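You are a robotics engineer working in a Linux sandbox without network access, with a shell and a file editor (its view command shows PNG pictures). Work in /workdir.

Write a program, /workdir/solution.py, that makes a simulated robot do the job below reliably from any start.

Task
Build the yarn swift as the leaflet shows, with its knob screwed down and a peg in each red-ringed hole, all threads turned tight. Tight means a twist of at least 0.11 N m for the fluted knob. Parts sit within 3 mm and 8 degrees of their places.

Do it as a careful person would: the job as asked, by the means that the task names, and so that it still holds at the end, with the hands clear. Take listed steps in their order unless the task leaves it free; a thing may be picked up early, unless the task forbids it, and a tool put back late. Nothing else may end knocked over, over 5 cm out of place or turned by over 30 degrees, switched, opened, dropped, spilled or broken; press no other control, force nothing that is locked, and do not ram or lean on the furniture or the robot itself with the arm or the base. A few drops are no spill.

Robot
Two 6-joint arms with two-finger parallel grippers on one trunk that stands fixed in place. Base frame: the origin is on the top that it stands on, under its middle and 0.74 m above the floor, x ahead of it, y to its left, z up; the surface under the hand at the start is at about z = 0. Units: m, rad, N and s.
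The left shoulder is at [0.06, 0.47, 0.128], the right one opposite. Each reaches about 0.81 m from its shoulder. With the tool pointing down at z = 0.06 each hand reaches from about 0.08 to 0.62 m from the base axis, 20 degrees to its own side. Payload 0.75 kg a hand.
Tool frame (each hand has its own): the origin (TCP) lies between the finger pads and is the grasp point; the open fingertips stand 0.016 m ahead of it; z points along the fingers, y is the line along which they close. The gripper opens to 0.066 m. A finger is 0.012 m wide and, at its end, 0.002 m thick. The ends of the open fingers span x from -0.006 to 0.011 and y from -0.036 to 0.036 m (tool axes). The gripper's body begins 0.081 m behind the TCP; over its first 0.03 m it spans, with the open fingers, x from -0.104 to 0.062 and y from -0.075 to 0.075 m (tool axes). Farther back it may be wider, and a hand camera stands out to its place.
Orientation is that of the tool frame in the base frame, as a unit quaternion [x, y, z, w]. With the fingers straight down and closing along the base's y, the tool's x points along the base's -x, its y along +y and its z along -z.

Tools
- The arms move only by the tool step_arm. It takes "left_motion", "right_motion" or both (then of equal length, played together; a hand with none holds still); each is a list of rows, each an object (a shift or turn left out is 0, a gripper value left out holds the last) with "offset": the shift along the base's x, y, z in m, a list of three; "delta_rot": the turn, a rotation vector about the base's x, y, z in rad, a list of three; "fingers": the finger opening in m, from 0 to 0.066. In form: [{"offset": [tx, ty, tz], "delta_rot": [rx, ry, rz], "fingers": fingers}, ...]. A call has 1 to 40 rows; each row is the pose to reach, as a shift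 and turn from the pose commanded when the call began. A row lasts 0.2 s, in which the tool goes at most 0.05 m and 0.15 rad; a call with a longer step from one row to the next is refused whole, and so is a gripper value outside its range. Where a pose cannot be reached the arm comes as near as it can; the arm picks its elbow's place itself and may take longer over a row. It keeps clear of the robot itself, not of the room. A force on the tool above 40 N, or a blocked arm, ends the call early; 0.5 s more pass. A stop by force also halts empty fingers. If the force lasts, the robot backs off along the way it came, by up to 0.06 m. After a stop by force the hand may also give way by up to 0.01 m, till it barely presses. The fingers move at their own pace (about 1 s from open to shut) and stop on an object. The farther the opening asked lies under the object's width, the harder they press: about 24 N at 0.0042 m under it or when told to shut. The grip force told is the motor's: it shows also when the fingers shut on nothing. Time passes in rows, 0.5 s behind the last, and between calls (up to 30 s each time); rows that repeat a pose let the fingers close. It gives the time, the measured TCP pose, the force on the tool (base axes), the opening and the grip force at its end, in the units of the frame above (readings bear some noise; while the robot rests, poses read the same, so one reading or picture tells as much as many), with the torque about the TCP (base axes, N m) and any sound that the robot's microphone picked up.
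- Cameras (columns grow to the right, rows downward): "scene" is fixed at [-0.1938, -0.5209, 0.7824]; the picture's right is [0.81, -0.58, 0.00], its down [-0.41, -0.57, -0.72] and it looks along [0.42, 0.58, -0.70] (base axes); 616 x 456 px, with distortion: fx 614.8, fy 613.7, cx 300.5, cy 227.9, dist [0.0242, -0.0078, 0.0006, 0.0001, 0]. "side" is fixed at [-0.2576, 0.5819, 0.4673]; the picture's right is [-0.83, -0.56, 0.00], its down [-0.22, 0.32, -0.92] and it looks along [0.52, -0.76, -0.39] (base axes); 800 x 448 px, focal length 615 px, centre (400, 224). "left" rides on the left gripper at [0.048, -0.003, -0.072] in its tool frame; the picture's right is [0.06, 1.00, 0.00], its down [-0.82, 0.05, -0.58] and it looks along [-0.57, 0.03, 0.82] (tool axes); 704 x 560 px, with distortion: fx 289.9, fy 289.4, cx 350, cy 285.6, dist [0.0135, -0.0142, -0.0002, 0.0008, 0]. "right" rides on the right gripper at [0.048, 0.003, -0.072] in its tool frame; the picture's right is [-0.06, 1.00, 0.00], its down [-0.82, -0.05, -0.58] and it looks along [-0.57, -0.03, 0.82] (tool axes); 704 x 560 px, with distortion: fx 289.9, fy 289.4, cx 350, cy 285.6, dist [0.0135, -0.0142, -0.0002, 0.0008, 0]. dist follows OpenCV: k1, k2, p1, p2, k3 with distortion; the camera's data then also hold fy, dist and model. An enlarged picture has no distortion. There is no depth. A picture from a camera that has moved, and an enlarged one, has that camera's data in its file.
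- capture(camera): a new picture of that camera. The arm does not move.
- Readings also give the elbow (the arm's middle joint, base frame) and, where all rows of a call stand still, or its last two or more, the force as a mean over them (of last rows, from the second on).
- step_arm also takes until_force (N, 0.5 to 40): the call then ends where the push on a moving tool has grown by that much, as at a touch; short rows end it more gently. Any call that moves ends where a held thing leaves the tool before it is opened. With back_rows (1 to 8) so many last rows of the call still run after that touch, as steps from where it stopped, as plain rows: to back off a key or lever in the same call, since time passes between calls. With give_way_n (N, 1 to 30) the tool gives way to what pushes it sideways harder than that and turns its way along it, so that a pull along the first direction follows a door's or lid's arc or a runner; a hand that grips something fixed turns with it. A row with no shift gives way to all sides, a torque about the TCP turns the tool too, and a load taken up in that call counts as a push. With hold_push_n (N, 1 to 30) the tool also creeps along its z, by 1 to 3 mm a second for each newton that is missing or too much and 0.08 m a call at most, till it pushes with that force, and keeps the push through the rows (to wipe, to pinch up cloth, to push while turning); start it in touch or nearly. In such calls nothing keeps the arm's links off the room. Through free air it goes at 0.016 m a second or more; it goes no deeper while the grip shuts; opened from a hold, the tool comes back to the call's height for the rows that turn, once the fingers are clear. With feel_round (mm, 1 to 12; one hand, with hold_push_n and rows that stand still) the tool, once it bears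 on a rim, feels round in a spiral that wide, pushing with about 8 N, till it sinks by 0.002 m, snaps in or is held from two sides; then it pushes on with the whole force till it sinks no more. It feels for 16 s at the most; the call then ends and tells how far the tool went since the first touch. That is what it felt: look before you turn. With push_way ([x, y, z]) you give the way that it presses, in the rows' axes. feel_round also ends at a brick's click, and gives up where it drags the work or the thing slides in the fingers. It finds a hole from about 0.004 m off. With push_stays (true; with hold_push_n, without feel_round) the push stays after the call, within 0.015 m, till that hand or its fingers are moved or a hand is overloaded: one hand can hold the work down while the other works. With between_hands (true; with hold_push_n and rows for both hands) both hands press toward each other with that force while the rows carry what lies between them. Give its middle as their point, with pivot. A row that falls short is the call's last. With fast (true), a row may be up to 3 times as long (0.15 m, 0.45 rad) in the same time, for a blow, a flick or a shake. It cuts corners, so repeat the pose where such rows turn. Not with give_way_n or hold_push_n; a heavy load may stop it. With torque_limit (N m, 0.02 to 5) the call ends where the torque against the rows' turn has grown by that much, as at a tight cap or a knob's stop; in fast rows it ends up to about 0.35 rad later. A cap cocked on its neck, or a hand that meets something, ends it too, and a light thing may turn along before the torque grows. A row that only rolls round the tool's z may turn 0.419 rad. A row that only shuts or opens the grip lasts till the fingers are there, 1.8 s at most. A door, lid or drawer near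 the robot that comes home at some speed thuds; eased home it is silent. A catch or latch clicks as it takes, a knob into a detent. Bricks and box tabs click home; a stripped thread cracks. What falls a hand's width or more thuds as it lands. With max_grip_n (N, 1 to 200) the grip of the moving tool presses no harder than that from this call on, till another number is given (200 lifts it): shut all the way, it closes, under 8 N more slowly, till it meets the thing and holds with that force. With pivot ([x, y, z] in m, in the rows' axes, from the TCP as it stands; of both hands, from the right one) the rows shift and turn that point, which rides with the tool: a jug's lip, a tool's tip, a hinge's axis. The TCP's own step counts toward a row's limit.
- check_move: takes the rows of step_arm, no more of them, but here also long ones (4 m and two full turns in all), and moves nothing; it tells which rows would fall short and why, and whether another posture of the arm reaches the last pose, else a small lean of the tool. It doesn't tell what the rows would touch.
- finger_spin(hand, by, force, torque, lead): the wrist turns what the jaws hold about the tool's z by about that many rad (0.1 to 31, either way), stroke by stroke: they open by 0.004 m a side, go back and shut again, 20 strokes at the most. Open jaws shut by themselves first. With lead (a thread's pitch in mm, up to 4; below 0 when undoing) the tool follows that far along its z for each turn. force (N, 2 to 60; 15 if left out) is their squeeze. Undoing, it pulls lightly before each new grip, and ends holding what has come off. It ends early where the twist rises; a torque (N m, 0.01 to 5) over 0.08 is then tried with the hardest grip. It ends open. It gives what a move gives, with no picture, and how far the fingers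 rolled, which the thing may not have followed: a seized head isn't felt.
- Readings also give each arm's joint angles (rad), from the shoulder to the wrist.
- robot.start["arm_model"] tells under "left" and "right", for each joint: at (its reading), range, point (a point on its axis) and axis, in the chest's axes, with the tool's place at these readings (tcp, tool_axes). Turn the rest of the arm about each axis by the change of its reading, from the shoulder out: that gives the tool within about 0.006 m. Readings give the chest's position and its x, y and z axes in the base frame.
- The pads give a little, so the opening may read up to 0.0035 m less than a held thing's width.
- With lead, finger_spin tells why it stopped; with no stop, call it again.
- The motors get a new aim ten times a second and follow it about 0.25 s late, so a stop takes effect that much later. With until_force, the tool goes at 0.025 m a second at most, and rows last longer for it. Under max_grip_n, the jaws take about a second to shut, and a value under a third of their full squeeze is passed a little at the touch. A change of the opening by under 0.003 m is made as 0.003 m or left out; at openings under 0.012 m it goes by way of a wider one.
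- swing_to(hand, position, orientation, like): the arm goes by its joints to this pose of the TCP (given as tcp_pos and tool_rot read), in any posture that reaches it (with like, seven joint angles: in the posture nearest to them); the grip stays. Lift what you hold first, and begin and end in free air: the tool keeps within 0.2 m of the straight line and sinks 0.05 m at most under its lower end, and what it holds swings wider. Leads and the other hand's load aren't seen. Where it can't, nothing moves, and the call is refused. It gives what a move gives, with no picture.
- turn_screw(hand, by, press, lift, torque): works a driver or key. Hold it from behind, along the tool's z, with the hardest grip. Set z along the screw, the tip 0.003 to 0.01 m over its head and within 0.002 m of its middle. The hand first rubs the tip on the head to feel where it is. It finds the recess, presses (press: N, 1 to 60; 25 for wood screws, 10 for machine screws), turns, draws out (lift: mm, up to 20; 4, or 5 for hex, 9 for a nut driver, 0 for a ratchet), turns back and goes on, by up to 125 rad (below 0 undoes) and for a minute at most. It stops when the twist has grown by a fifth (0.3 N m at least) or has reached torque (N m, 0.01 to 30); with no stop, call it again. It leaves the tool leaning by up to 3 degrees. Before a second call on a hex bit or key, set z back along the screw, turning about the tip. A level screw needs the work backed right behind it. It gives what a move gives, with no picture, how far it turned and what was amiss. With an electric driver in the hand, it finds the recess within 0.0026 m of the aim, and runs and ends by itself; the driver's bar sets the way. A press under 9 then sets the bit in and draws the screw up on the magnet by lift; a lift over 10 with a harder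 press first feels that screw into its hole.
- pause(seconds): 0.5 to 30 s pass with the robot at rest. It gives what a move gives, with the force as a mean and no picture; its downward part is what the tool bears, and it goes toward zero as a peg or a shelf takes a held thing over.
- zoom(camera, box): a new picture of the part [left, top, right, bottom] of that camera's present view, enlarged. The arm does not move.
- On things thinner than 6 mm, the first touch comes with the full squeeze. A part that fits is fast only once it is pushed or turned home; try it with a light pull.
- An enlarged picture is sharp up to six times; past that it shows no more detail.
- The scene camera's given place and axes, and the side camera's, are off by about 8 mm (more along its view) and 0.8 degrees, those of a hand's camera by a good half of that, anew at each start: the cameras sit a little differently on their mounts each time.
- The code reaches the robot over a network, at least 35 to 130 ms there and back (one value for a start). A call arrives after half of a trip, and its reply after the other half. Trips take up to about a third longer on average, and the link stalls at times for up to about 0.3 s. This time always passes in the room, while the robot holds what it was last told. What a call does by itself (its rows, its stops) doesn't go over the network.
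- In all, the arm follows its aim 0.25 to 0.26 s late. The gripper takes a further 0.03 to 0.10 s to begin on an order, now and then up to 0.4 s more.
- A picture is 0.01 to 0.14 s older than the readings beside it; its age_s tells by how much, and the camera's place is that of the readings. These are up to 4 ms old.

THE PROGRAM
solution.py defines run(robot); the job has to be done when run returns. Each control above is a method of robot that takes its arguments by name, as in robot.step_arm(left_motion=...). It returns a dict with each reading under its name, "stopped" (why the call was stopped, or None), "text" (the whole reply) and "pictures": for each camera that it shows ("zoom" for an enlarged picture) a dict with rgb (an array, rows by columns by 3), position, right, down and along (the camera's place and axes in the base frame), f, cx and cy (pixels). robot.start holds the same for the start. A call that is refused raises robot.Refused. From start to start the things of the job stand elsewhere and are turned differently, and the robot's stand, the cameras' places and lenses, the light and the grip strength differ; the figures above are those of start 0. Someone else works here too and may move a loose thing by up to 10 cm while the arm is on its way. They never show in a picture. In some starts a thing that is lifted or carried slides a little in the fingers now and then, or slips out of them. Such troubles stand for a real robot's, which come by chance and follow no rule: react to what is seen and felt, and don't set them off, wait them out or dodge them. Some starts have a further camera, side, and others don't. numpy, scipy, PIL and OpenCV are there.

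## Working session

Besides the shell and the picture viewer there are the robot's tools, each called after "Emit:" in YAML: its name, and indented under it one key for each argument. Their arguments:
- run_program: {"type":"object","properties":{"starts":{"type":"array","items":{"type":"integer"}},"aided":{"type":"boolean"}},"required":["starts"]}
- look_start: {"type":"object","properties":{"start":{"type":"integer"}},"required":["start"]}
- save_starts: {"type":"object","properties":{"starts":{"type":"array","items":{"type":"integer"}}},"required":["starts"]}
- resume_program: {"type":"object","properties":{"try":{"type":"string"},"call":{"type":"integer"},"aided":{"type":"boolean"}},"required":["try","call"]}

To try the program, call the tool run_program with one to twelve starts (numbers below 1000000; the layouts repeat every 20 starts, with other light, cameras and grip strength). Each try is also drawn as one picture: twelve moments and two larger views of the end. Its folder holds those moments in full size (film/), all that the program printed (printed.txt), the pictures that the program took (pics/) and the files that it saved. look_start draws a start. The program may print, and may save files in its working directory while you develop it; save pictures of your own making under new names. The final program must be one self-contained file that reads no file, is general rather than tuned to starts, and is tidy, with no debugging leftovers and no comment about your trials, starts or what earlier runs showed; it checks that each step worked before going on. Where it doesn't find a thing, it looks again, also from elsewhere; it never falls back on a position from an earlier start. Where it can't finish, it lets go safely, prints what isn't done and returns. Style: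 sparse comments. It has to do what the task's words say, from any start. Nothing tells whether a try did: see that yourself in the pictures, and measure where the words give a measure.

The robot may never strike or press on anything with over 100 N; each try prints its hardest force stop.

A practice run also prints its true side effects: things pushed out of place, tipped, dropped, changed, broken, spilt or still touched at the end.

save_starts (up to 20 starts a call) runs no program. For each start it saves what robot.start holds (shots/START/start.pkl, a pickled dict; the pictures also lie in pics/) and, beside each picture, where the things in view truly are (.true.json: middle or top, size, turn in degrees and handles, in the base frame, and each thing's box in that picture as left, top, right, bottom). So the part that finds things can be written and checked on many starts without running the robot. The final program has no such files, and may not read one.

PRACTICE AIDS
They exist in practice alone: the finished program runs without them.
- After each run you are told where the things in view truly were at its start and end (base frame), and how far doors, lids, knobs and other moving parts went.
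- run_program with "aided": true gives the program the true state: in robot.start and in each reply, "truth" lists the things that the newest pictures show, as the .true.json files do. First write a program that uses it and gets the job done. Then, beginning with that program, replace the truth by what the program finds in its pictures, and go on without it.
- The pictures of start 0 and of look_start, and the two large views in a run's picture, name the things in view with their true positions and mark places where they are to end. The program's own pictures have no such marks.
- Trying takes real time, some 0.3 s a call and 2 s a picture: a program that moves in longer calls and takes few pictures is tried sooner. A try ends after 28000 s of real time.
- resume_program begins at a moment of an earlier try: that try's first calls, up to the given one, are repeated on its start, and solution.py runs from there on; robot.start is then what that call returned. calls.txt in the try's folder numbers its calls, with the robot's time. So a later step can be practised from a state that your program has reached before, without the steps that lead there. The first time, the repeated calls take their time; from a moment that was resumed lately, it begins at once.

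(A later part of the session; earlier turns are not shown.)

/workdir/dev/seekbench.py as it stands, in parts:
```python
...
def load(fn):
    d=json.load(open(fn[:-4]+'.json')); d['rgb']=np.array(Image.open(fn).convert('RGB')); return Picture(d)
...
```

```bash
cd /workdir; ls runs/047_start261 runs/047_start261/film; grep -n "pause" runs/047_start261/calls.txt; sed -n 125,215p runs/047_start261/calls.txt | cut -c1-110; ls runs/047_start261/pics | wc -l
```

```text
runs/047_start261:
calls.txt
film
film.png
pics
printed.txt
solution.py

runs/047_start261/film:
00_0s.png
01_18s.png
02_70s.png
03_98s.png
04_155s.png
05_193s.png
06_284s.png
07_370s.png
08_516s.png
09_646s.png
10_844s.png
11_920s.png
141:141 283.6 s pause
149:149 315.1 s pause
125 247.8 s capture
126 250.2 s step_arm
127 250.3 s capture
128 252.6 s step_arm
129 252.7 s capture
130 254.4 s step_arm
131 254.5 s capture
132 257.2 s step_arm
133 259.5 s step_arm
134 268.8 s step_arm
135 269.7 s step_arm
136 270.5 s swing_to
137 279.0 s step_arm
138 279.1 s capture
139 281.0 s step_arm
140 281.1 s capture
141 283.6 s pause
142 284.9 s step_arm
143 287.1 s step_arm
144 287.2 s capture
145 303.4 s step_arm
146 304.3 s swing_to
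147 312.2 s step_arm
148 312.3 s capture
149 315.1 s pause
150 316.3 s step_arm
151 318.6 s step_arm
152 318.7 s capture
153 329.2 s step_arm
154 330.0 s swing_to
155 336.0 s step_arm
156 336.1 s capture
157 338.2 s step_arm
158 338.4 s capture
159 341.1 s step_arm
160 342.4 s step_arm
161 345.2 s step_arm
162 346.4 s step_arm
163 348.7 s step_arm
164 348.9 s capture
165 361.2 s step_arm
166 362.1 s swing_to
167 370.0 s step_arm
168 370.1 s capture
169 371.9 s step_arm
170 372.0 s capture
171 374.4 s step_arm
172 376.6 s step_arm
173 378.0 s step_arm
174 379.9 s step_arm
175 380.0 s capture
176 383.2 s step_arm
177 383.4 s capture
178 385.7 s step_arm
179 385.9 s capture
180 387.8 s step_arm
181 387.9 s capture
182 389.9 s step_arm
183 390.0 s capture
184 392.0 s step_arm
185 392.1 s capture
186 393.9 s step_arm
187 396.1 s step_arm
188 403.2 s step_arm
189 404.0 s swing_to
190 412.4 s step_arm
191 412.6 s capture
192 414.3 s step_arm
193 414.4 s capture
194 416.9 s step_arm
195 419.0 s step_arm
196 421.2 s step_arm
197 422.6 s step_arm
198 424.5 s step_arm
199 424.6 s capture
200 430.0 s step_arm
201 430.1 s capture
202 432.8 s step_arm
203 434.8 s step_arm
204 434.9 s capture
205 437.3 s step_arm
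206 437.4 s capture
207 442.1 s step_arm
208 442.2 s capture
209 444.0 s step_arm
210 445.2 s step_arm
211 454.1 s step_arm
212 455.3 s step_arm
213 455.4 s capture
214 458.2 s step_arm
215 460.2 s step_arm
278
```

```bash
cd /workdir; ls runs/047_start261/pics | grep png | sed -n 48,66p; cat mont.py
```

```text
134_left.png
137_left.png
142_right.png
144_right.png
149_right.png
151_right.png
153_right.png
156_right.png
158_right.png
166_left.png
168_left.png
173_left.png
178_right.png
182_right.png
187_left.png
189_left.png
196_left.png
201_right.png
203_right.png
import sys
from PIL import Image, ImageDraw
def mont(out,files,cols=2,scale=1.0):
    ims=[Image.open(f).convert('RGB') for f in files]
    w=int(max(i.width for i in ims)*scale);h=int(max(i.height for i in ims)*scale)
    rows=(len(ims)+cols-1)//cols
    W=Image.new('RGB',(w*cols,h*rows))
    for k,i in enumerate(ims):
        i=i.resize((int(i.width*scale),int(i.height*scale)),Image.LANCZOS)
        ImageDraw.Draw(i).text((3,3),'/'.join(files[k].split('/')[-3:]),fill=(255,0,255))
        W.paste(i,((k%cols)*w,(k//cols)*h))
    W.save(out)
if __name__=='__main__':
    mont(sys.argv[1],sys.argv[4:],int(sys.argv[2]),float(sys.argv[3]))
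```

```bash
cd /workdir/runs/047_start261/pics; python - <<'E'
import json,glob
for f in sorted(glob.glob('*.json'))[44:66]:
    d=json.load(open(f)); print(f,[round(x,3) for x in d.get('position',[])], d.get('time'))
E
cd /workdir; P=runs/047_start261/pics; python mont.py /tmp/m.png 3 0.6 $P/137_left.png $P/142_right.png $P/144_right.png $P/149_right.png $P/151_right.png $P/153_right.png $P/156_right.png $P/158_right.png $P/166_left.png
```

```text
127_left.json [0.261, 0.053, 0.15] None
130_left.json [0.261, 0.054, 0.146] None
132_left.json [0.261, 0.053, 0.143] None
134_left.json [0.262, 0.053, 0.143] None
137_left.json [0.252, 0.051, 0.187] None
142_right.json [0.389, -0.129, 0.162] None
144_right.json [0.388, -0.128, 0.138] None
149_right.json [0.387, -0.127, 0.132] None
151_right.json [0.241, -0.086, 0.138] None
153_right.json [0.24, -0.087, 0.127] None
156_right.json [0.24, -0.088, 0.115] None
158_right.json [0.24, -0.087, 0.111] None
166_left.json [0.246, -0.009, 0.161] None
168_left.json [0.241, -0.006, 0.123] None
173_left.json [0.241, -0.007, 0.166] None
178_right.json [0.251, -0.07, 0.134] None
182_right.json [0.237, -0.073, 0.173] None
187_left.json [0.352, 0.191, 0.19] None
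189_left.json [0.349, 0.192, 0.165] None
196_left.json [0.314, 0.185, 0.186] None
201_right.json [0.266, -0.08, 0.144] None
203_right.json [0.266, -0.08, 0.12] None
```

View /tmp/m.png

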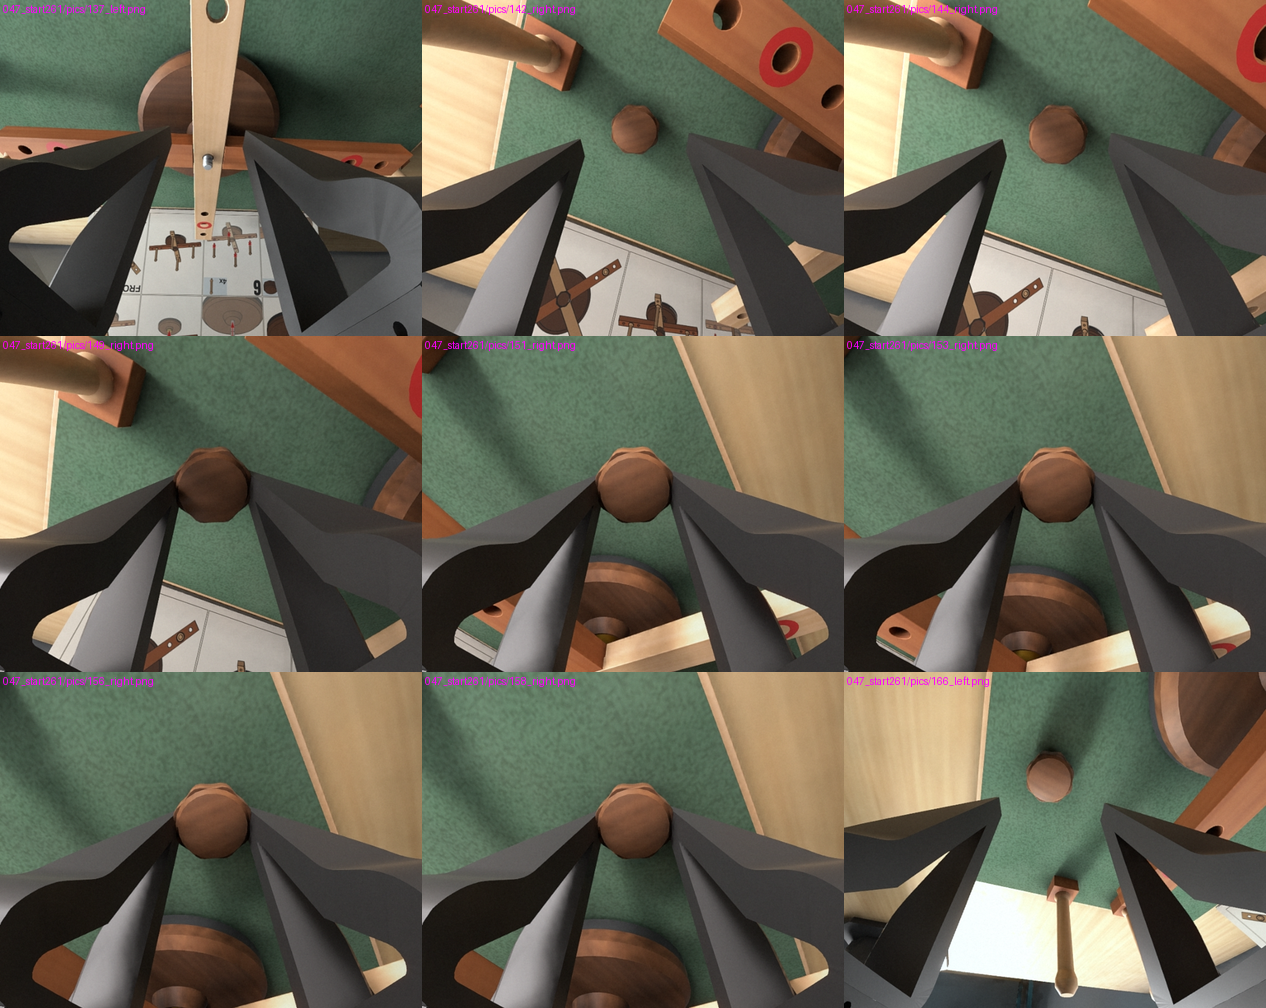

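```bash
cd /workdir; R=runs/047_start261; ls -la --time-style=full-iso $R | head; ls -la --time-style=full-iso $R/pics | sed -n '4,6p;$p'; grep -c capture $R/calls.txt; ls $R/pics/*.png | wc -l; grep -E "capture|zoom" $R/calls.txt | awk '{printf "%s ",$1}'; echo; ls $R/pics | grep png | tr '\n' ' '; cat dev/replay.py | head -40
```

```text
total 1696
drwxr-xr-x   4 agent agent    4096 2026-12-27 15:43:39.025393558 +0000 .
drwxr-xr-x 193 agent agent    4096 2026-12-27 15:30:57.373365720 +0000 ..
-rw-r--r--   1 agent agent    8956 1970-01-01 00:00:00.000000000 +0000 calls.txt
drwxr-xr-x   2 agent agent    4096 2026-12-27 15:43:38.929393554 +0000 film
-rw-r--r--   1 agent agent 1585207 1970-01-01 00:00:00.000000000 +0000 film.png
drwxr-xr-x   2 agent agent   12288 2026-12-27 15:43:21.239398315 +0000 pics
-rw-r--r--   1 agent agent     113 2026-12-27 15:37:00.233378982 +0000 printed.txt
-rw-r--r--   1 agent agent  102725 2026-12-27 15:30:48.702915220 +0000 solution.py
-rw-r--r-- 1 agent agent    276 1970-01-01 00:00:00.000000000 +0000 000_left.json
-rw-r--r-- 1 agent agent 555264 1970-01-01 00:00:00.000000000 +0000 000_left.png
-rw-r--r-- 1 agent agent    280 1970-01-01 00:00:00.000000000 +0000 000_right.json
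-rw-r--r-- 1 agent agent 556887 1970-01-01 00:00:00.000000000 +0000 488_left.png
131
139
1 2 3 6 7 9 11 15 17 21 23 25 31 34 39 41 43 45 47 49 51 54 56 58 63 65 70 72 74 76 78 80 83 85 87 92 94 95 100 102 104 106 108 110 113 117 119 123 125 127 129 131 138 140 144 148 152 156 158 164 168 170 175 177 179 181 183 185 191 193 199 201 204 206 208 213 223 236 246 255 264 274 292 294 301 303 306 308 310 320 329 331 333 337 339 341 343 345 347 349 352 356 358 363 365 367 369 371 373 375 377 380 382 384 389 391 394 396 398 400 402 404 406 409 413 415 420 422 426 428 430 432 434 437 439 
000_left.png 000_right.png 000_scene.png 000_side.png 001_scene.png 002_zoom.png 003_zoom.png 007_zoom.png 008_zoom.png 012_left.png 014_left.png 020_right.png 022_right.png 027_left.png 031_left.png 033_left.png 041_left.png 045_left.png 051_left.png 054_left.png 056_left.png 058_left.png 061_left.png 063_left.png 065_left.png 069_left.png 072_left.png 074_left.png 080_left.png 083_left.png 089_left.png 091_left.png 093_left.png 095_left.png 097_left.png 100_left.png 103_left.png 105_left.png 108_left.png 114_left.png 116_left.png 117_left.png 123_left.png 125_left.png 127_left.png 130_left.png 132_left.png 134_left.png 137_left.png 142_right.png 144_right.png 149_right.png 151_right.png 153_right.png 156_right.png 158_right.png 166_left.png 168_left.png 173_left.png 178_right.png 182_right.png 187_left.png 189_left.png 196_left.png 201_right.png 203_right.png 208_right.png 210_right.png 212_right.png 214_right.png 217_right.png 219_right.png 226_left.png 228_left.png 234_left.png 236_left.png 240_left.png 242_left.png 244_left.png 249_left.png 261_left.png 275_left.png 286_left.png 295_left.png 305_left.png 316_left.png 336_left.png 338_left.png 345_left.png 347_left.png 350_left.png 352_left.png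 354_left.png 365_left.png 374_left.png 376_left.png 378_left.png 382_left.png 384_left.png 387_left.png 389_left.png 391_left.png 393_left.png 395_left.png 398_left.png 402_right.png 404_right.png 409_right.png 412_right.png 414_right.png 416_right.png 418_right.png 420_right.png 422_right.png 424_right.png 427_right.png 429_right.png 431_right.png 436_right.png 438_right.png 442_right.png 444_right.png 446_right.png 448_right.png 450_right.png 452_right.png 454_right.png 457_right.png 461_left.png 463_left.png 468_left.png 471_left.png 475_left.png 477_left.png 479_left.png 481_left.png 483_left.png 486_left.png 488_left.png """Replays a logged run against solution.py, as long as the calls are the same."""
import sys,os; sys.path[:0]=['/workdir','/workdir/src','/workdir/dev']
from util import *
class End(BaseException): pass
class Replay:
    class Refused(Exception): pass
    def __init__(s,run):
        s.L=pickle.load(open(run+'/log.pkl','rb')); s.k=0
        fs=sorted(glob.glob(run+'/pics/*.png'),key=lambda f:int(os.path.basename(f).split('_')[0]))
        s.files=[f for f in fs if not os.path.basename(f).startswith('000')]; s.n=0
        s.start=s.L[0][2]
        for c,p in s.start['pictures'].items(): p['rgb']=np.array(Image.open(f'{run}/pics/000_{c}.png').convert('RGB'))
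    def __getattr__(s,name):
        def f(**k):
            s.k+=1
            if s.k>=len(s.L) or s.L[s.k][0]!=name: raise End(f'call {s.k}: {name}')
            r=s.L[s.k][2]
            for c,p in r['pictures'].items(): p['rgb']=np.array(Image.open(s.files[s.n]).convert('RGB')); s.n+=1
            return r
        return f
def replay(run):
    run=os.path.abspath(run); import solution
    os.makedirs('/tmp/replay',exist_ok=True); os.chdir('/tmp/replay')
    try: solution.run(Replay(run))
    except End as e: print('replay ended',e)
if __name__=='__main__': replay(sys.argv[1])
```

```bash
cd /workdir; cat > dev/picsof.py <<'E'
"""picsof.py run first last: the pictures taken between two calls."""
import sys,glob,os
run,a,b=sys.argv[1],int(sys.argv[2]),int(sys.argv[3])
calls=[int(l.split()[0]) for l in open(run+'/calls.txt') if l.split()[-1] in('capture','zoom')]
fs=sorted(f for f in glob.glob(run+'/pics/*.png') if not os.path.basename(f).startswith('000'))
print(' '.join(f for c,f in zip(calls,fs) if a<=c<=b))
E
python dev/picsof.py runs/047_start261 131 170;  python mont.py /tmp/m.png 3 0.6 $(python dev/picsof.py runs/047_start261 131 168)
```

```text
runs/047_start261/pics/158_right.png runs/047_start261/pics/166_left.png runs/047_start261/pics/168_left.png runs/047_start261/pics/173_left.png runs/047_start261/pics/178_right.png runs/047_start261/pics/182_right.png runs/047_start261/pics/187_left.png runs/047_start261/pics/189_left.png runs/047_start261/pics/196_left.png runs/047_start261/pics/201_right.png runs/047_start261/pics/203_right.png
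```

View /tmp/m.png

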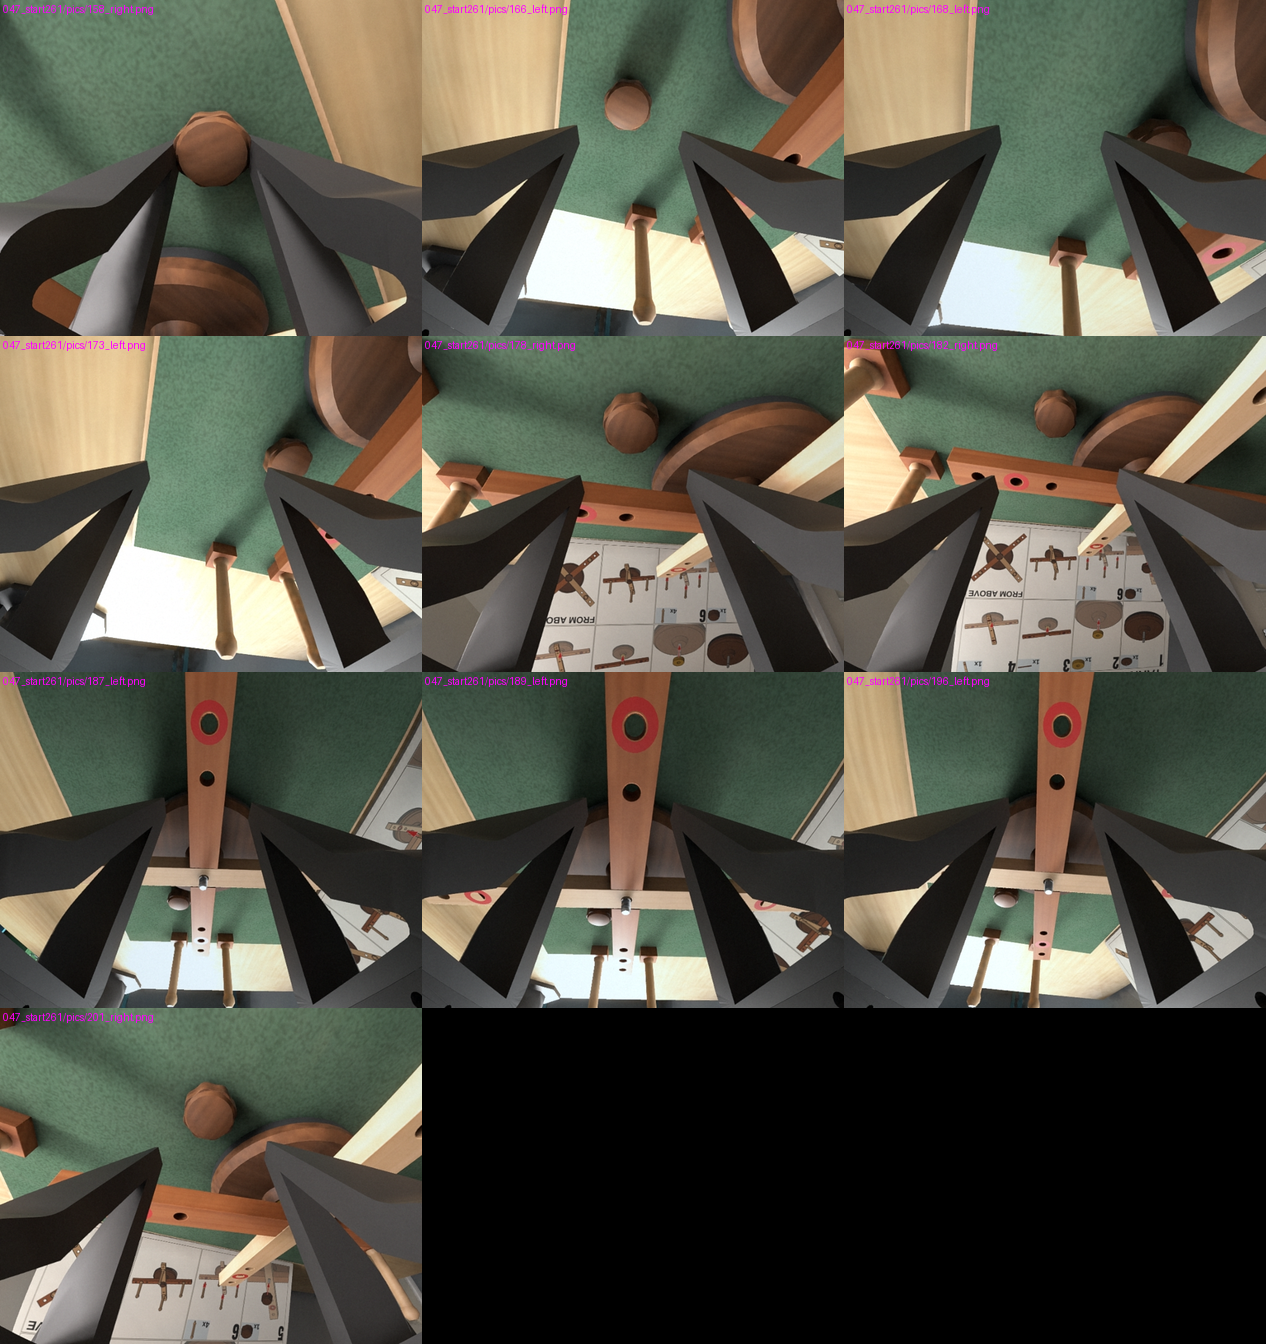

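Emit:
run_program:
  starts: [1004,1005,1006,1007,1008,1009,1010,1011,1024,1036,1044,1056]

```text
start 1004: the program ran to its end; ended at 848 s after 401 calls; force stops 0; side effects: none; picture: runs/048_start1004/film.png
truly, at the start (base frame, m): swift base middle [0.325, 0.074, 0.044], turned -88.0 degrees; thick bearing washer middle [0.255, 0.188, 0.013], turned 165.0 degrees; brown swift arm middle [0.236, -0.251, 0.008], turned 175.0 degrees; pale swift arm middle [0.242, -0.056, 0.017], turned -3.0 degrees; skein peg middle [0.292, -0.171, 0.063], turned -90.0 degrees; skein peg middle [0.291, 0.289, 0.063], turned -90.0 degrees; skein peg middle [0.202, -0.172, 0.063], turned -90.0 degrees; skein peg middle [0.201, 0.288, 0.063], turned -90.0 degrees; fluted knob middle [0.244, -0.132, 0.02], turned 98.0 degrees; blue felt board middle [0.35, -0.216, -0.151], turned -90.0 degrees; swift leaflet middle [0.53, 0.05, 0.133], turned -90.0 degrees
truly, at the end (base frame, m): swift base middle [0.285, 0.074, 0.044], turned -85.0 degrees; thick bearing washer middle [0.285, 0.074, 0.047], turned -134.0 degrees; brown swift arm middle [0.285, 0.074, 0.059], turned -33.0 degrees; pale swift arm middle [0.284, 0.074, 0.059], turned 58.0 degrees; skein peg middle [0.217, -0.032, 0.105], turned -75.0 degrees; skein peg middle [0.351, 0.179, 0.105], turned -90.0 degrees; skein peg middle [0.39, 0.006, 0.105], turned -89.0 degrees; skein peg middle [0.179, 0.141, 0.105], turned -106.0 degrees; fluted knob middle [0.285, 0.074, 0.079], turned 131.0 degrees

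start 1005: the program ran to its end; ended at 735 s after 351 calls; force stops 0; side effects: none; picture: runs/048_start1005/film.png
truly, at the start (base frame, m): swift base middle [0.35, 0.05, 0.044], turned -90.0 degrees; thick bearing washer middle [0.394, 0.221, 0.013], turned 37.0 degrees; brown swift arm middle [0.248, 0.244, 0.017], turned -89.0 degrees; pale swift arm middle [0.475, 0.05, 0.017], turned -90.0 degrees; skein peg middle [0.395, -0.18, 0.063], turned -90.0 degrees; skein peg middle [0.395, 0.28, 0.063], turned -90.0 degrees; skein peg middle [0.305, -0.18, 0.063], turned -90.0 degrees; skein peg middle [0.305, 0.28, 0.063], turned -90.0 degrees; fluted knob middle [0.378, -0.118, 0.02], turned -70.0 degrees; green felt board middle [0.36, 0.05, 0.013], turned -90.0 degrees; swift leaflet middle [0.63, 0.05, 0.133], turned -90.0 degrees
truly, at the end (base frame, m): swift base middle [0.349, 0.051, 0.044], turned -90.0 degrees; thick bearing washer middle [0.349, 0.051, 0.047], turned -53.0 degrees; brown swift arm middle [0.349, 0.05, 0.059], turned -105.0 degrees; pale swift arm middle [0.349, 0.05, 0.059], turned -15.0 degrees; skein peg middle [0.317, -0.071, 0.105], turned -61.0 degrees; skein peg middle [0.382, 0.171, 0.105], turned -105.0 degrees; skein peg middle [0.229, 0.082, 0.107], turned -60.0 degrees; skein peg middle [0.471, 0.019, 0.103], turned -105.0 degrees; fluted knob middle [0.349, 0.051, 0.079], turned -136.0 degrees

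start 1006: the program ran to its end; ended at 705 s after 348 calls; force stops 0; side effects: none; picture: runs/048_start1006/film.png
truly, at the start (base frame, m): swift base middle [0.3, 0.05, 0.044], turned -90.0 degrees; thick bearing washer middle [0.349, 0.221, 0.013], turned 142.0 degrees; brown swift arm middle [0.144, 0.007, 0.017], turned -70.0 degrees; pale swift arm middle [0.425, 0.05, 0.017], turned -90.0 degrees; skein peg middle [0.345, -0.18, 0.063], turned -90.0 degrees; skein peg middle [0.345, 0.28, 0.063], turned -90.0 degrees; skein peg middle [0.255, -0.18, 0.063], turned -90.0 degrees; skein peg middle [0.255, 0.28, 0.063], turned -90.0 degrees; fluted knob middle [0.374, -0.079, 0.02], turned 12.0 degrees; green felt board middle [0.31, 0.05, 0.013], turned -90.0 degrees; swift leaflet middle [0.581, 0.047, 0.133], turned -90.0 degrees
truly, at the end (base frame, m): swift base middle [0.299, 0.052, 0.044], turned -92.0 degrees; thick bearing washer middle [0.299, 0.052, 0.047], turned -24.0 degrees; brown swift arm middle [0.299, 0.052, 0.059], turned -92.0 degrees; pale swift arm middle [0.299, 0.052, 0.059], turned -2.0 degrees; skein peg middle [0.174, 0.057, 0.105], turned -60.0 degrees; skein peg middle [0.424, 0.047, 0.105], turned -105.0 degrees; skein peg middle [0.294, -0.073, 0.105], turned -90.0 degrees; skein peg middle [0.303, 0.176, 0.105], turned -90.0 degrees; fluted knob middle [0.299, 0.052, 0.079], turned 41.0 degrees

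start 1007: the program ran to its end; ended at 936 s after 445 calls; force stops 0; side effects: none; picture: runs/048_start1007/film.png
truly, at the start (base frame, m): swift base middle [0.35, 0.05, 0.044], turned -90.0 degrees; thick bearing washer middle [0.368, 0.216, 0.013], turned -143.0 degrees; brown swift arm middle [0.219, -0.117, 0.017], turned 89.0 degrees; pale swift arm middle [0.474, -0.093, 0.017], turned -95.0 degrees; skein peg middle [0.395, -0.18, 0.063], turned -90.0 degrees; skein peg middle [0.395, 0.28, 0.063], turned -90.0 degrees; skein peg middle [0.305, -0.18, 0.063], turned -90.0 degrees; skein peg middle [0.305, 0.28, 0.063], turned -90.0 degrees; fluted knob middle [0.407, -0.075, 0.02], turned 100.0 degrees; green felt board middle [0.36, 0.05, 0.013], turned -90.0 degrees; swift leaflet middle [0.63, 0.05, 0.133], turned -90.0 degrees
truly, at the end (base frame, m): swift base middle [0.35, 0.051, 0.044], turned -90.0 degrees; thick bearing washer middle [0.35, 0.052, 0.047], turned -96.0 degrees; brown swift arm middle [0.35, 0.051, 0.059], turned -120.0 degrees; pale swift arm middle [0.35, 0.051, 0.059], turned -31.0 degrees; skein peg middle [0.287, -0.057, 0.105], turned -74.0 degrees; skein peg middle [0.243, 0.114, 0.107], turned -116.0 degrees; skein peg middle [0.458, -0.013, 0.103], turned -91.0 degrees; skein peg middle [0.414, 0.159, 0.105], turned -103.0 degrees; fluted knob middle [0.35, 0.051, 0.079], turned 128.0 degrees
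Starting over from here: the knob is not where it was
Starting over from here: the knob is not where it was
Starting over from here: the peg does not go in

start 1008: the program ran to its end; ended at 672 s after 334 calls; force stops 0; side effects: none; picture: runs/048_start1008/film.png
truly, at the start (base frame, m): swift base middle [0.246, 0.028, 0.044], turned 104.0 degrees; thick bearing washer middle [0.248, 0.26, 0.013], turned -105.0 degrees; brown swift arm middle [0.135, 0.05, 0.017], turned -90.0 degrees; pale swift arm middle [0.375, 0.05, 0.017], turned -90.0 degrees; skein peg middle [0.295, -0.18, 0.063], turned -90.0 degrees; skein peg middle [0.295, 0.28, 0.063], turned -90.0 degrees; skein peg middle [0.205, -0.18, 0.063], turned -90.0 degrees; skein peg middle [0.205, 0.28, 0.063], turned -90.0 degrees; fluted knob middle [0.25, -0.1, 0.02], turned -90.0 degrees; swift leaflet middle [0.53, 0.05, 0.133], turned -90.0 degrees; green felt board middle [0.26, 0.05, 0.013], turned -90.0 degrees
truly, at the end (base frame, m): swift base middle [0.246, 0.027, 0.044], turned 104.0 degrees; thick bearing washer middle [0.246, 0.028, 0.047], turned 14.0 degrees; brown swift arm middle [0.247, 0.027, 0.059], turned -120.0 degrees; pale swift arm middle [0.247, 0.027, 0.059], turned -30.0 degrees; skein peg middle [0.184, -0.081, 0.105], turned -61.0 degrees; skein peg middle [0.31, 0.135, 0.105], turned -106.0 degrees; skein peg middle [0.356, -0.036, 0.103], turned -92.0 degrees; skein peg middle [0.139, 0.089, 0.107], turned -121.0 degrees; fluted knob middle [0.246, 0.027, 0.079], turned -33.0 degrees
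Starting over from here: the knob has been moved

start 1009: the program ran to its end; ended at 737 s after 367 calls; force stops 0; side effects: none; picture: runs/048_start1009/film.png
truly, at the start (base frame, m): swift base middle [0.35, 0.05, 0.044], turned -90.0 degrees; thick bearing washer middle [0.41, 0.155, 0.013], turned -174.0 degrees; brown swift arm middle [0.204, -0.019, 0.017], turned 93.0 degrees; pale swift arm middle [0.475, 0.05, 0.017], turned -90.0 degrees; skein peg middle [0.395, -0.18, 0.063], turned -90.0 degrees; skein peg middle [0.395, 0.28, 0.063], turned -90.0 degrees; skein peg middle [0.305, -0.18, 0.063], turned -90.0 degrees; skein peg middle [0.305, 0.28, 0.063], turned -90.0 degrees; fluted knob middle [0.414, -0.079, 0.02], turned 161.0 degrees; green felt board middle [0.36, 0.05, 0.013], turned -90.0 degrees; swift leaflet middle [0.635, 0.058, 0.133], turned -90.0 degrees
truly, at the end (base frame, m): swift base middle [0.349, 0.051, 0.044], turned -90.0 degrees; thick bearing washer middle [0.349, 0.051, 0.047], turned -150.0 degrees; brown swift arm middle [0.35, 0.051, 0.059], turned 75.0 degrees; pale swift arm middle [0.35, 0.051, 0.059], turned -15.0 degrees; skein peg middle [0.316, -0.07, 0.105], turned -75.0 degrees; skein peg middle [0.471, 0.018, 0.103], turned -104.0 degrees; skein peg middle [0.23, 0.083, 0.107], turned -60.0 degrees; skein peg middle [0.383, 0.171, 0.105], turned -90.0 degrees; fluted knob middle [0.349, 0.051, 0.079], turned 164.0 degrees

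start 1010: the program ran to its end; ended at 659 s after 328 calls; force stops 0; side effects: none; picture: runs/048_start1010/film.png
truly, at the start (base frame, m): swift base middle [0.3, -0.05, 0.044], turned -90.0 degrees; thick bearing washer middle [0.351, 0.05, 0.013], turned 85.0 degrees; brown swift arm middle [0.132, -0.043, 0.014], turned -84.0 degrees; pale swift arm middle [0.425, -0.05, 0.017], turned -90.0 degrees; skein peg middle [0.345, -0.28, 0.063], turned -90.0 degrees; skein peg middle [0.345, 0.18, 0.063], turned -90.0 degrees; skein peg middle [0.255, -0.28, 0.063], turned -90.0 degrees; skein peg middle [0.255, 0.18, 0.063], turned -90.0 degrees; fluted knob middle [0.316, -0.172, 0.02], turned -80.0 degrees; door lever middle [0.722, 0.661, 0.281], turned to -0.0 degrees (shut 0.0, open 40.0); green felt board middle [0.31, -0.05, 0.013], turned -90.0 degrees
truly, at the end (base frame, m): swift base middle [0.3, -0.05, 0.044], turned -90.0 degrees; thick bearing washer middle [0.3, -0.05, 0.047], turned 99.0 degrees; brown swift arm middle [0.3, -0.051, 0.059], turned -106.0 degrees; pale swift arm middle [0.3, -0.051, 0.059], turned 164.0 degrees; skein peg middle [0.265, -0.171, 0.105], turned -60.0 degrees; skein peg middle [0.335, 0.069, 0.105], turned -105.0 degrees; skein peg middle [0.42, -0.086, 0.105], turned -91.0 degrees; skein peg middle [0.18, -0.016, 0.105], turned -105.0 degrees; fluted knob middle [0.3, -0.05, 0.079], turned -159.0 degrees
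truly, parts that move: door lever turns from 0 (shut) to 40 (open) degrees: -0 at the start, -0 to -0 on the way, -0 at the end

start 1011: the program ran to its end; ended at 766 s after 394 calls; force stops 0; side effects: none; picture: runs/048_start1011/film.png
truly, at the start (base frame, m): swift base middle [0.35, -0.05, 0.044], turned -90.0 degrees; thick bearing washer middle [0.409, 0.063, 0.013], turned 101.0 degrees; brown swift arm middle [0.249, 0.259, 0.015], turned 94.0 degrees; pale swift arm middle [0.475, -0.05, 0.017], turned -90.0 degrees; skein peg middle [0.395, -0.28, 0.063], turned -90.0 degrees; skein peg middle [0.395, 0.18, 0.063], turned -90.0 degrees; skein peg middle [0.305, -0.28, 0.063], turned -90.0 degrees; skein peg middle [0.305, 0.18, 0.063], turned -90.0 degrees; fluted knob middle [0.468, -0.263, 0.02], turned -67.0 degrees; green felt board middle [0.36, -0.05, 0.013], turned -90.0 degrees; swift leaflet middle [0.632, -0.066, 0.133], turned -90.0 degrees
truly, at the end (base frame, m): swift base middle [0.35, -0.05, 0.044], turned -90.0 degrees; thick bearing washer middle [0.35, -0.051, 0.047], turned 82.0 degrees; brown swift arm middle [0.35, -0.05, 0.059], turned 104.0 degrees; pale swift arm middle [0.35, -0.05, 0.059], turned -166.0 degrees; skein peg middle [0.381, -0.171, 0.105], turned -76.0 degrees; skein peg middle [0.32, 0.072, 0.105], turned -105.0 degrees; skein peg middle [0.472, -0.02, 0.105], turned -87.0 degrees; skein peg middle [0.229, -0.079, 0.105], turned -153.0 degrees; fluted knob middle [0.35, -0.05, 0.079], turned -36.0 degrees

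start 1024: the program ran to its end; ended at 927 s after 457 calls; force stops 0; side effects: none; picture: runs/048_start1024/film.png
truly, at the start (base frame, m): swift base middle [0.325, 0.074, 0.044], turned -88.0 degrees; thick bearing washer middle [0.254, 0.188, 0.013], turned 165.0 degrees; brown swift arm middle [0.236, -0.251, 0.008], turned 175.0 degrees; pale swift arm middle [0.242, -0.056, 0.017], turned -3.0 degrees; skein peg middle [0.292, -0.171, 0.063], turned -90.0 degrees; skein peg middle [0.291, 0.289, 0.063], turned -90.0 degrees; skein peg middle [0.202, -0.171, 0.063], turned -90.0 degrees; skein peg middle [0.201, 0.289, 0.063], turned -90.0 degrees; fluted knob middle [0.244, -0.132, 0.02], turned 98.0 degrees; swift leaflet middle [0.53, 0.05, 0.133], turned -90.0 degrees; green felt board middle [0.257, 0.059, 0.013], turned -90.0 degrees
truly, at the end (base frame, m): swift base middle [0.292, 0.076, 0.044], turned -81.0 degrees; thick bearing washer middle [0.291, 0.076, 0.047], turned 149.0 degrees; brown swift arm middle [0.292, 0.075, 0.059], turned -152.0 degrees; pale swift arm middle [0.292, 0.075, 0.059], turned -63.0 degrees; skein peg middle [0.181, 0.016, 0.105], turned -61.0 degrees; skein peg middle [0.234, 0.186, 0.107], turned -105.0 degrees; skein peg middle [0.349, -0.036, 0.103], turned -91.0 degrees; skein peg middle [0.402, 0.134, 0.105], turned -91.0 degrees; fluted knob middle [0.292, 0.076, 0.079], turned -125.0 degrees
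Starting over from here: the knob sits askew in the fingers

start 1036: the program ran to its end; ended at 790 s after 379 calls; force stops 0; side effects: none; picture: runs/048_start1036/film.png
truly, at the start (base frame, m): swift base middle [0.361, -0.042, 0.044], turned -74.0 degrees; thick bearing washer middle [0.285, 0.082, 0.013], turned -122.0 degrees; brown swift arm middle [0.133, -0.104, 0.016], turned -73.0 degrees; pale swift arm middle [0.4, 0.269, 0.017], turned 91.0 degrees; skein peg middle [0.344, -0.178, 0.063], turned -89.0 degrees; skein peg middle [0.336, 0.282, 0.063], turned -89.0 degrees; skein peg middle [0.254, -0.179, 0.063], turned -89.0 degrees; skein peg middle [0.246, 0.281, 0.063], turned -89.0 degrees; fluted knob middle [0.421, -0.168, 0.02], turned -57.0 degrees; green felt board middle [0.305, 0.052, 0.013], turned -89.0 degrees; swift leaflet middle [0.58, 0.05, 0.133], turned -90.0 degrees
truly, at the end (base frame, m): swift base middle [0.35, -0.03, 0.044], turned -70.0 degrees; thick bearing washer middle [0.349, -0.029, 0.047], turned -146.0 degrees; brown swift arm middle [0.35, -0.03, 0.059], turned -138.0 degrees; pale swift arm middle [0.35, -0.03, 0.059], turned -48.0 degrees; skein peg middle [0.434, -0.123, 0.103], turned -90.0 degrees; skein peg middle [0.266, 0.062, 0.107], turned -120.0 degrees; skein peg middle [0.258, -0.114, 0.105], turned -131.0 degrees; skein peg middle [0.442, 0.055, 0.105], turned -90.0 degrees; fluted knob middle [0.35, -0.03, 0.079], turned -128.0 degrees
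Starting over from here: stopped in row 8 (right hand): the held thing left the tool; the commanded pose is now the measured one

start 1044: the program ran to its end; ended at 870 s after 407 calls; force stops 1, the hardest at 40 N; side effects: none; picture: runs/048_start1044/film.png
truly, at the start (base frame, m): swift base middle [0.325, 0.074, 0.044], turned -88.0 degrees; thick bearing washer middle [0.254, 0.188, 0.013], turned 165.0 degrees; brown swift arm middle [0.236, -0.251, 0.008], turned 175.0 degrees; pale swift arm middle [0.242, -0.056, 0.017], turned -3.0 degrees; skein peg middle [0.292, -0.171, 0.063], turned -90.0 degrees; skein peg middle [0.291, 0.289, 0.063], turned -90.0 degrees; skein peg middle [0.202, -0.171, 0.063], turned -90.0 degrees; skein peg middle [0.201, 0.289, 0.063], turned -90.0 degrees; fluted knob middle [0.244, -0.132, 0.02], turned 98.0 degrees; green felt board middle [0.257, 0.059, 0.013], turned -90.0 degrees; swift leaflet middle [0.53, 0.05, 0.133], turned -90.0 degrees
truly, at the end (base frame, m): swift base middle [0.285, 0.076, 0.044], turned -86.0 degrees; thick bearing washer middle [0.284, 0.076, 0.047], turned -135.0 degrees; brown swift arm middle [0.284, 0.076, 0.059], turned -33.0 degrees; pale swift arm middle [0.284, 0.076, 0.059], turned 57.0 degrees; skein peg middle [0.216, -0.03, 0.103], turned -75.0 degrees; skein peg middle [0.351, 0.18, 0.107], turned -106.0 degrees; skein peg middle [0.389, 0.006, 0.105], turned -90.0 degrees; skein peg middle [0.18, 0.144, 0.105], turned -120.0 degrees; fluted knob middle [0.285, 0.076, 0.079], turned 113.0 degrees
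Starting over from here: row 1 steps farther than a row can; nothing moved
Starting over from here: row 1 steps farther than a row can; nothing moved
Starting over from here: stopped in row 5 (left hand): the arm was blocked; the commanded pose is now the measured one
Starting over from here: stopped in row 32 (left hand): the arm was blocked; the commanded pose is now the measured one
Starting over from here: stopped in row 26 (left hand): the arm was blocked; the commanded pose is now the measured one
Starting over from here: stopped in row 28 (left hand): the arm was blocked; the commanded pose is now the measured one
Starting over from here: stopped in row 28 (left hand): the force on the tool passed its limit at 40 N (the readings are from after the stop); the commanded pose is now the measured one

start 1056: the program ran to its end; ended at 847 s after 408 calls; force stops 0; side effects: none; picture: runs/048_start1056/film.png
truly, at the start (base frame, m): swift base middle [0.361, -0.042, 0.044], turned -74.0 degrees; thick bearing washer middle [0.284, 0.082, 0.013], turned -122.0 degrees; brown swift arm middle [0.133, -0.104, 0.016], turned -73.0 degrees; pale swift arm middle [0.4, 0.269, 0.017], turned 91.0 degrees; skein peg middle [0.344, -0.177, 0.063], turned -89.0 degrees; skein peg middle [0.336, 0.282, 0.063], turned -89.0 degrees; skein peg middle [0.254, -0.179, 0.063], turned -89.0 degrees; skein peg middle [0.246, 0.281, 0.063], turned -89.0 degrees; fluted knob middle [0.421, -0.168, 0.02], turned -57.0 degrees; green felt board middle [0.305, 0.052, 0.013], turned -89.0 degrees; door lever middle [0.722, 0.762, 0.281], turned to -0.0 degrees (shut 0.0, open 40.0)
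truly, at the end (base frame, m): swift base middle [0.344, -0.023, 0.044], turned -66.0 degrees; thick bearing washer middle [0.343, -0.022, 0.047], turned -98.0 degrees; brown swift arm middle [0.344, -0.023, 0.059], turned -133.0 degrees; pale swift arm middle [0.344, -0.023, 0.059], turned -44.0 degrees; skein peg middle [0.434, -0.111, 0.103], turned -92.0 degrees; skein peg middle [0.254, 0.063, 0.107], turned -119.0 degrees; skein peg middle [0.259, -0.115, 0.105], turned -132.0 degrees; skein peg middle [0.429, 0.068, 0.105], turned -89.0 degrees; fluted knob middle [0.344, -0.023, 0.079], turned -67.0 degrees
truly, parts that move: door lever turns from 0 (shut) to 40 (open) degrees: -0 at the start, -0 to -0 on the way, -0 at the end
```

```bash
cd /workdir; R=runs/048_start1044; grep -n "pause" $R/calls.txt; wc -l $R/calls.txt; awk '{printf "%s:%s:%s  ",$1,$2,substr($4,1,5)}' $R/calls.txt | cut -c1-100000 | tr -s ' ' | fold -w 4000 | tail -1 | cut -c1-2500
```

```text
8:8 15.5 s pause
10:10 17.7 s pause
13:13 21.9 s pause
17:17 33.0 s pause
21:21 42.8 s pause
25:25 52.9 s pause
29:29 62.7 s pause
405 runs/048_start1044/calls.txt
589.8:step_ 262:590.0:captu 263:592.7:step_ 264:594.8:step_ 265:596.8:step_ 266:598.3:step_ 267:607.0:step_ 268:614.9:step_ 269:616.3:step_ 270:617.6:step_ 271:626.3:step_ 272:627.1:step_ 273:627.3:captu 274:630.0:step_ 275:631.5:step_ 276:640.2:step_ 277:644.9:step_ 278:646.1:step_ 279:647.1:step_ 280:648.2:step_ 281:649.3:step_ 282:650.3:step_ 283:651.4:step_ 284:652.4:step_ 285:653.5:step_ 286:655.0:step_ 287:657.2:step_ 288:661.5:swing 289:669.9:step_ 290:670.8:swing 291:676.1:step_ 292:676.3:captu 293:678.2:step_ 294:678.4:captu 295:681.0:step_ 296:683.1:step_ 297:686.2:step_ 298:687.6:step_ 299:689.5:step_ 300:689.6:captu 301:695.7:step_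 302:695.9:captu 303:698.5:step_ 304:700.6:step_ 305:700.7:captu 306:703.3:step_ 307:705.3:step_ 308:705.5:captu 309:707.5:step_ 310:707.7:captu 311:709.6:step_ 312:709.7:captu 313:711.6:step_ 314:711.8:captu 315:713.3:step_ 316:713.5:captu 317:715.4:step_ 318:717.7:step_ 319:717.8:captu 320:727.0:step_ 321:727.8:swing 322:732.0:step_ 323:732.1:captu 324:734.0:step_ 325:734.2:captu 326:737.5:step_ 327:739.0:step_ 328:740.8:step_ 329:741.0:captu 330:746.0:step_ 331:746.2:captu 332:748.2:step_ 333:748.3:captu 334:750.6:step_ 335:750.8:captu 336:752.7:step_ 337:752.9:captu 338:754.8:step_ 339:755.0:captu 340:756.5:step_ 341:756.7:captu 342:758.5:step_ 343:760.8:step_ 344:761.0:captu 345:766.8:step_ 346:767.0:captu 347:768.9:step_ 348:769.0:captu 349:772.6:step_ 350:774.1:step_ 351:775.9:step_ 352:776.1:captu 353:781.1:step_ 354:781.3:captu 355:783.9:step_ 356:784.1:captu 357:786.1:step_ 358:786.3:captu 359:788.1:step_ 360:788.2:captu 361:790.0:step_ 362:790.1:captu 363:792.0:step_ 364:792.1:captu 365:793.9:step_ 366:794.0:captu 367:795.9:step_ 368:798.1:step_ 369:798.3:captu 370:805.1:step_ 371:806.0:swing 372:811.4:step_ 373:811.5:captu 374:813.4:step_ 375:813.5:captu 376:817.1:step_ 377:818.6:step_ 378:820.4:step_ 379:820.6:captu 380:825.6:step_ 381:825.8:captu 382:828.4:step_ 383:830.5:step_ 384:830.6:captu 385:832.9:step_ 386:833.0:captu 387:834.8:step_ 388:835.0:captu 389:836.9:step_ 390:837.1:captu 391:839.0:step_ 392:839.1:captu 393:840.9:step_ 394:841.0:captu 395:842.8:step_ 396:842.9:captu 397:844.7:step_ 398:846.9:step_ 399:847.1:captu 400:854.9:step_ 401:855.8:swing 402:862.2:step_ 403:862.4:captu 404:869.3:step_ 405:870.2:swing 
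```

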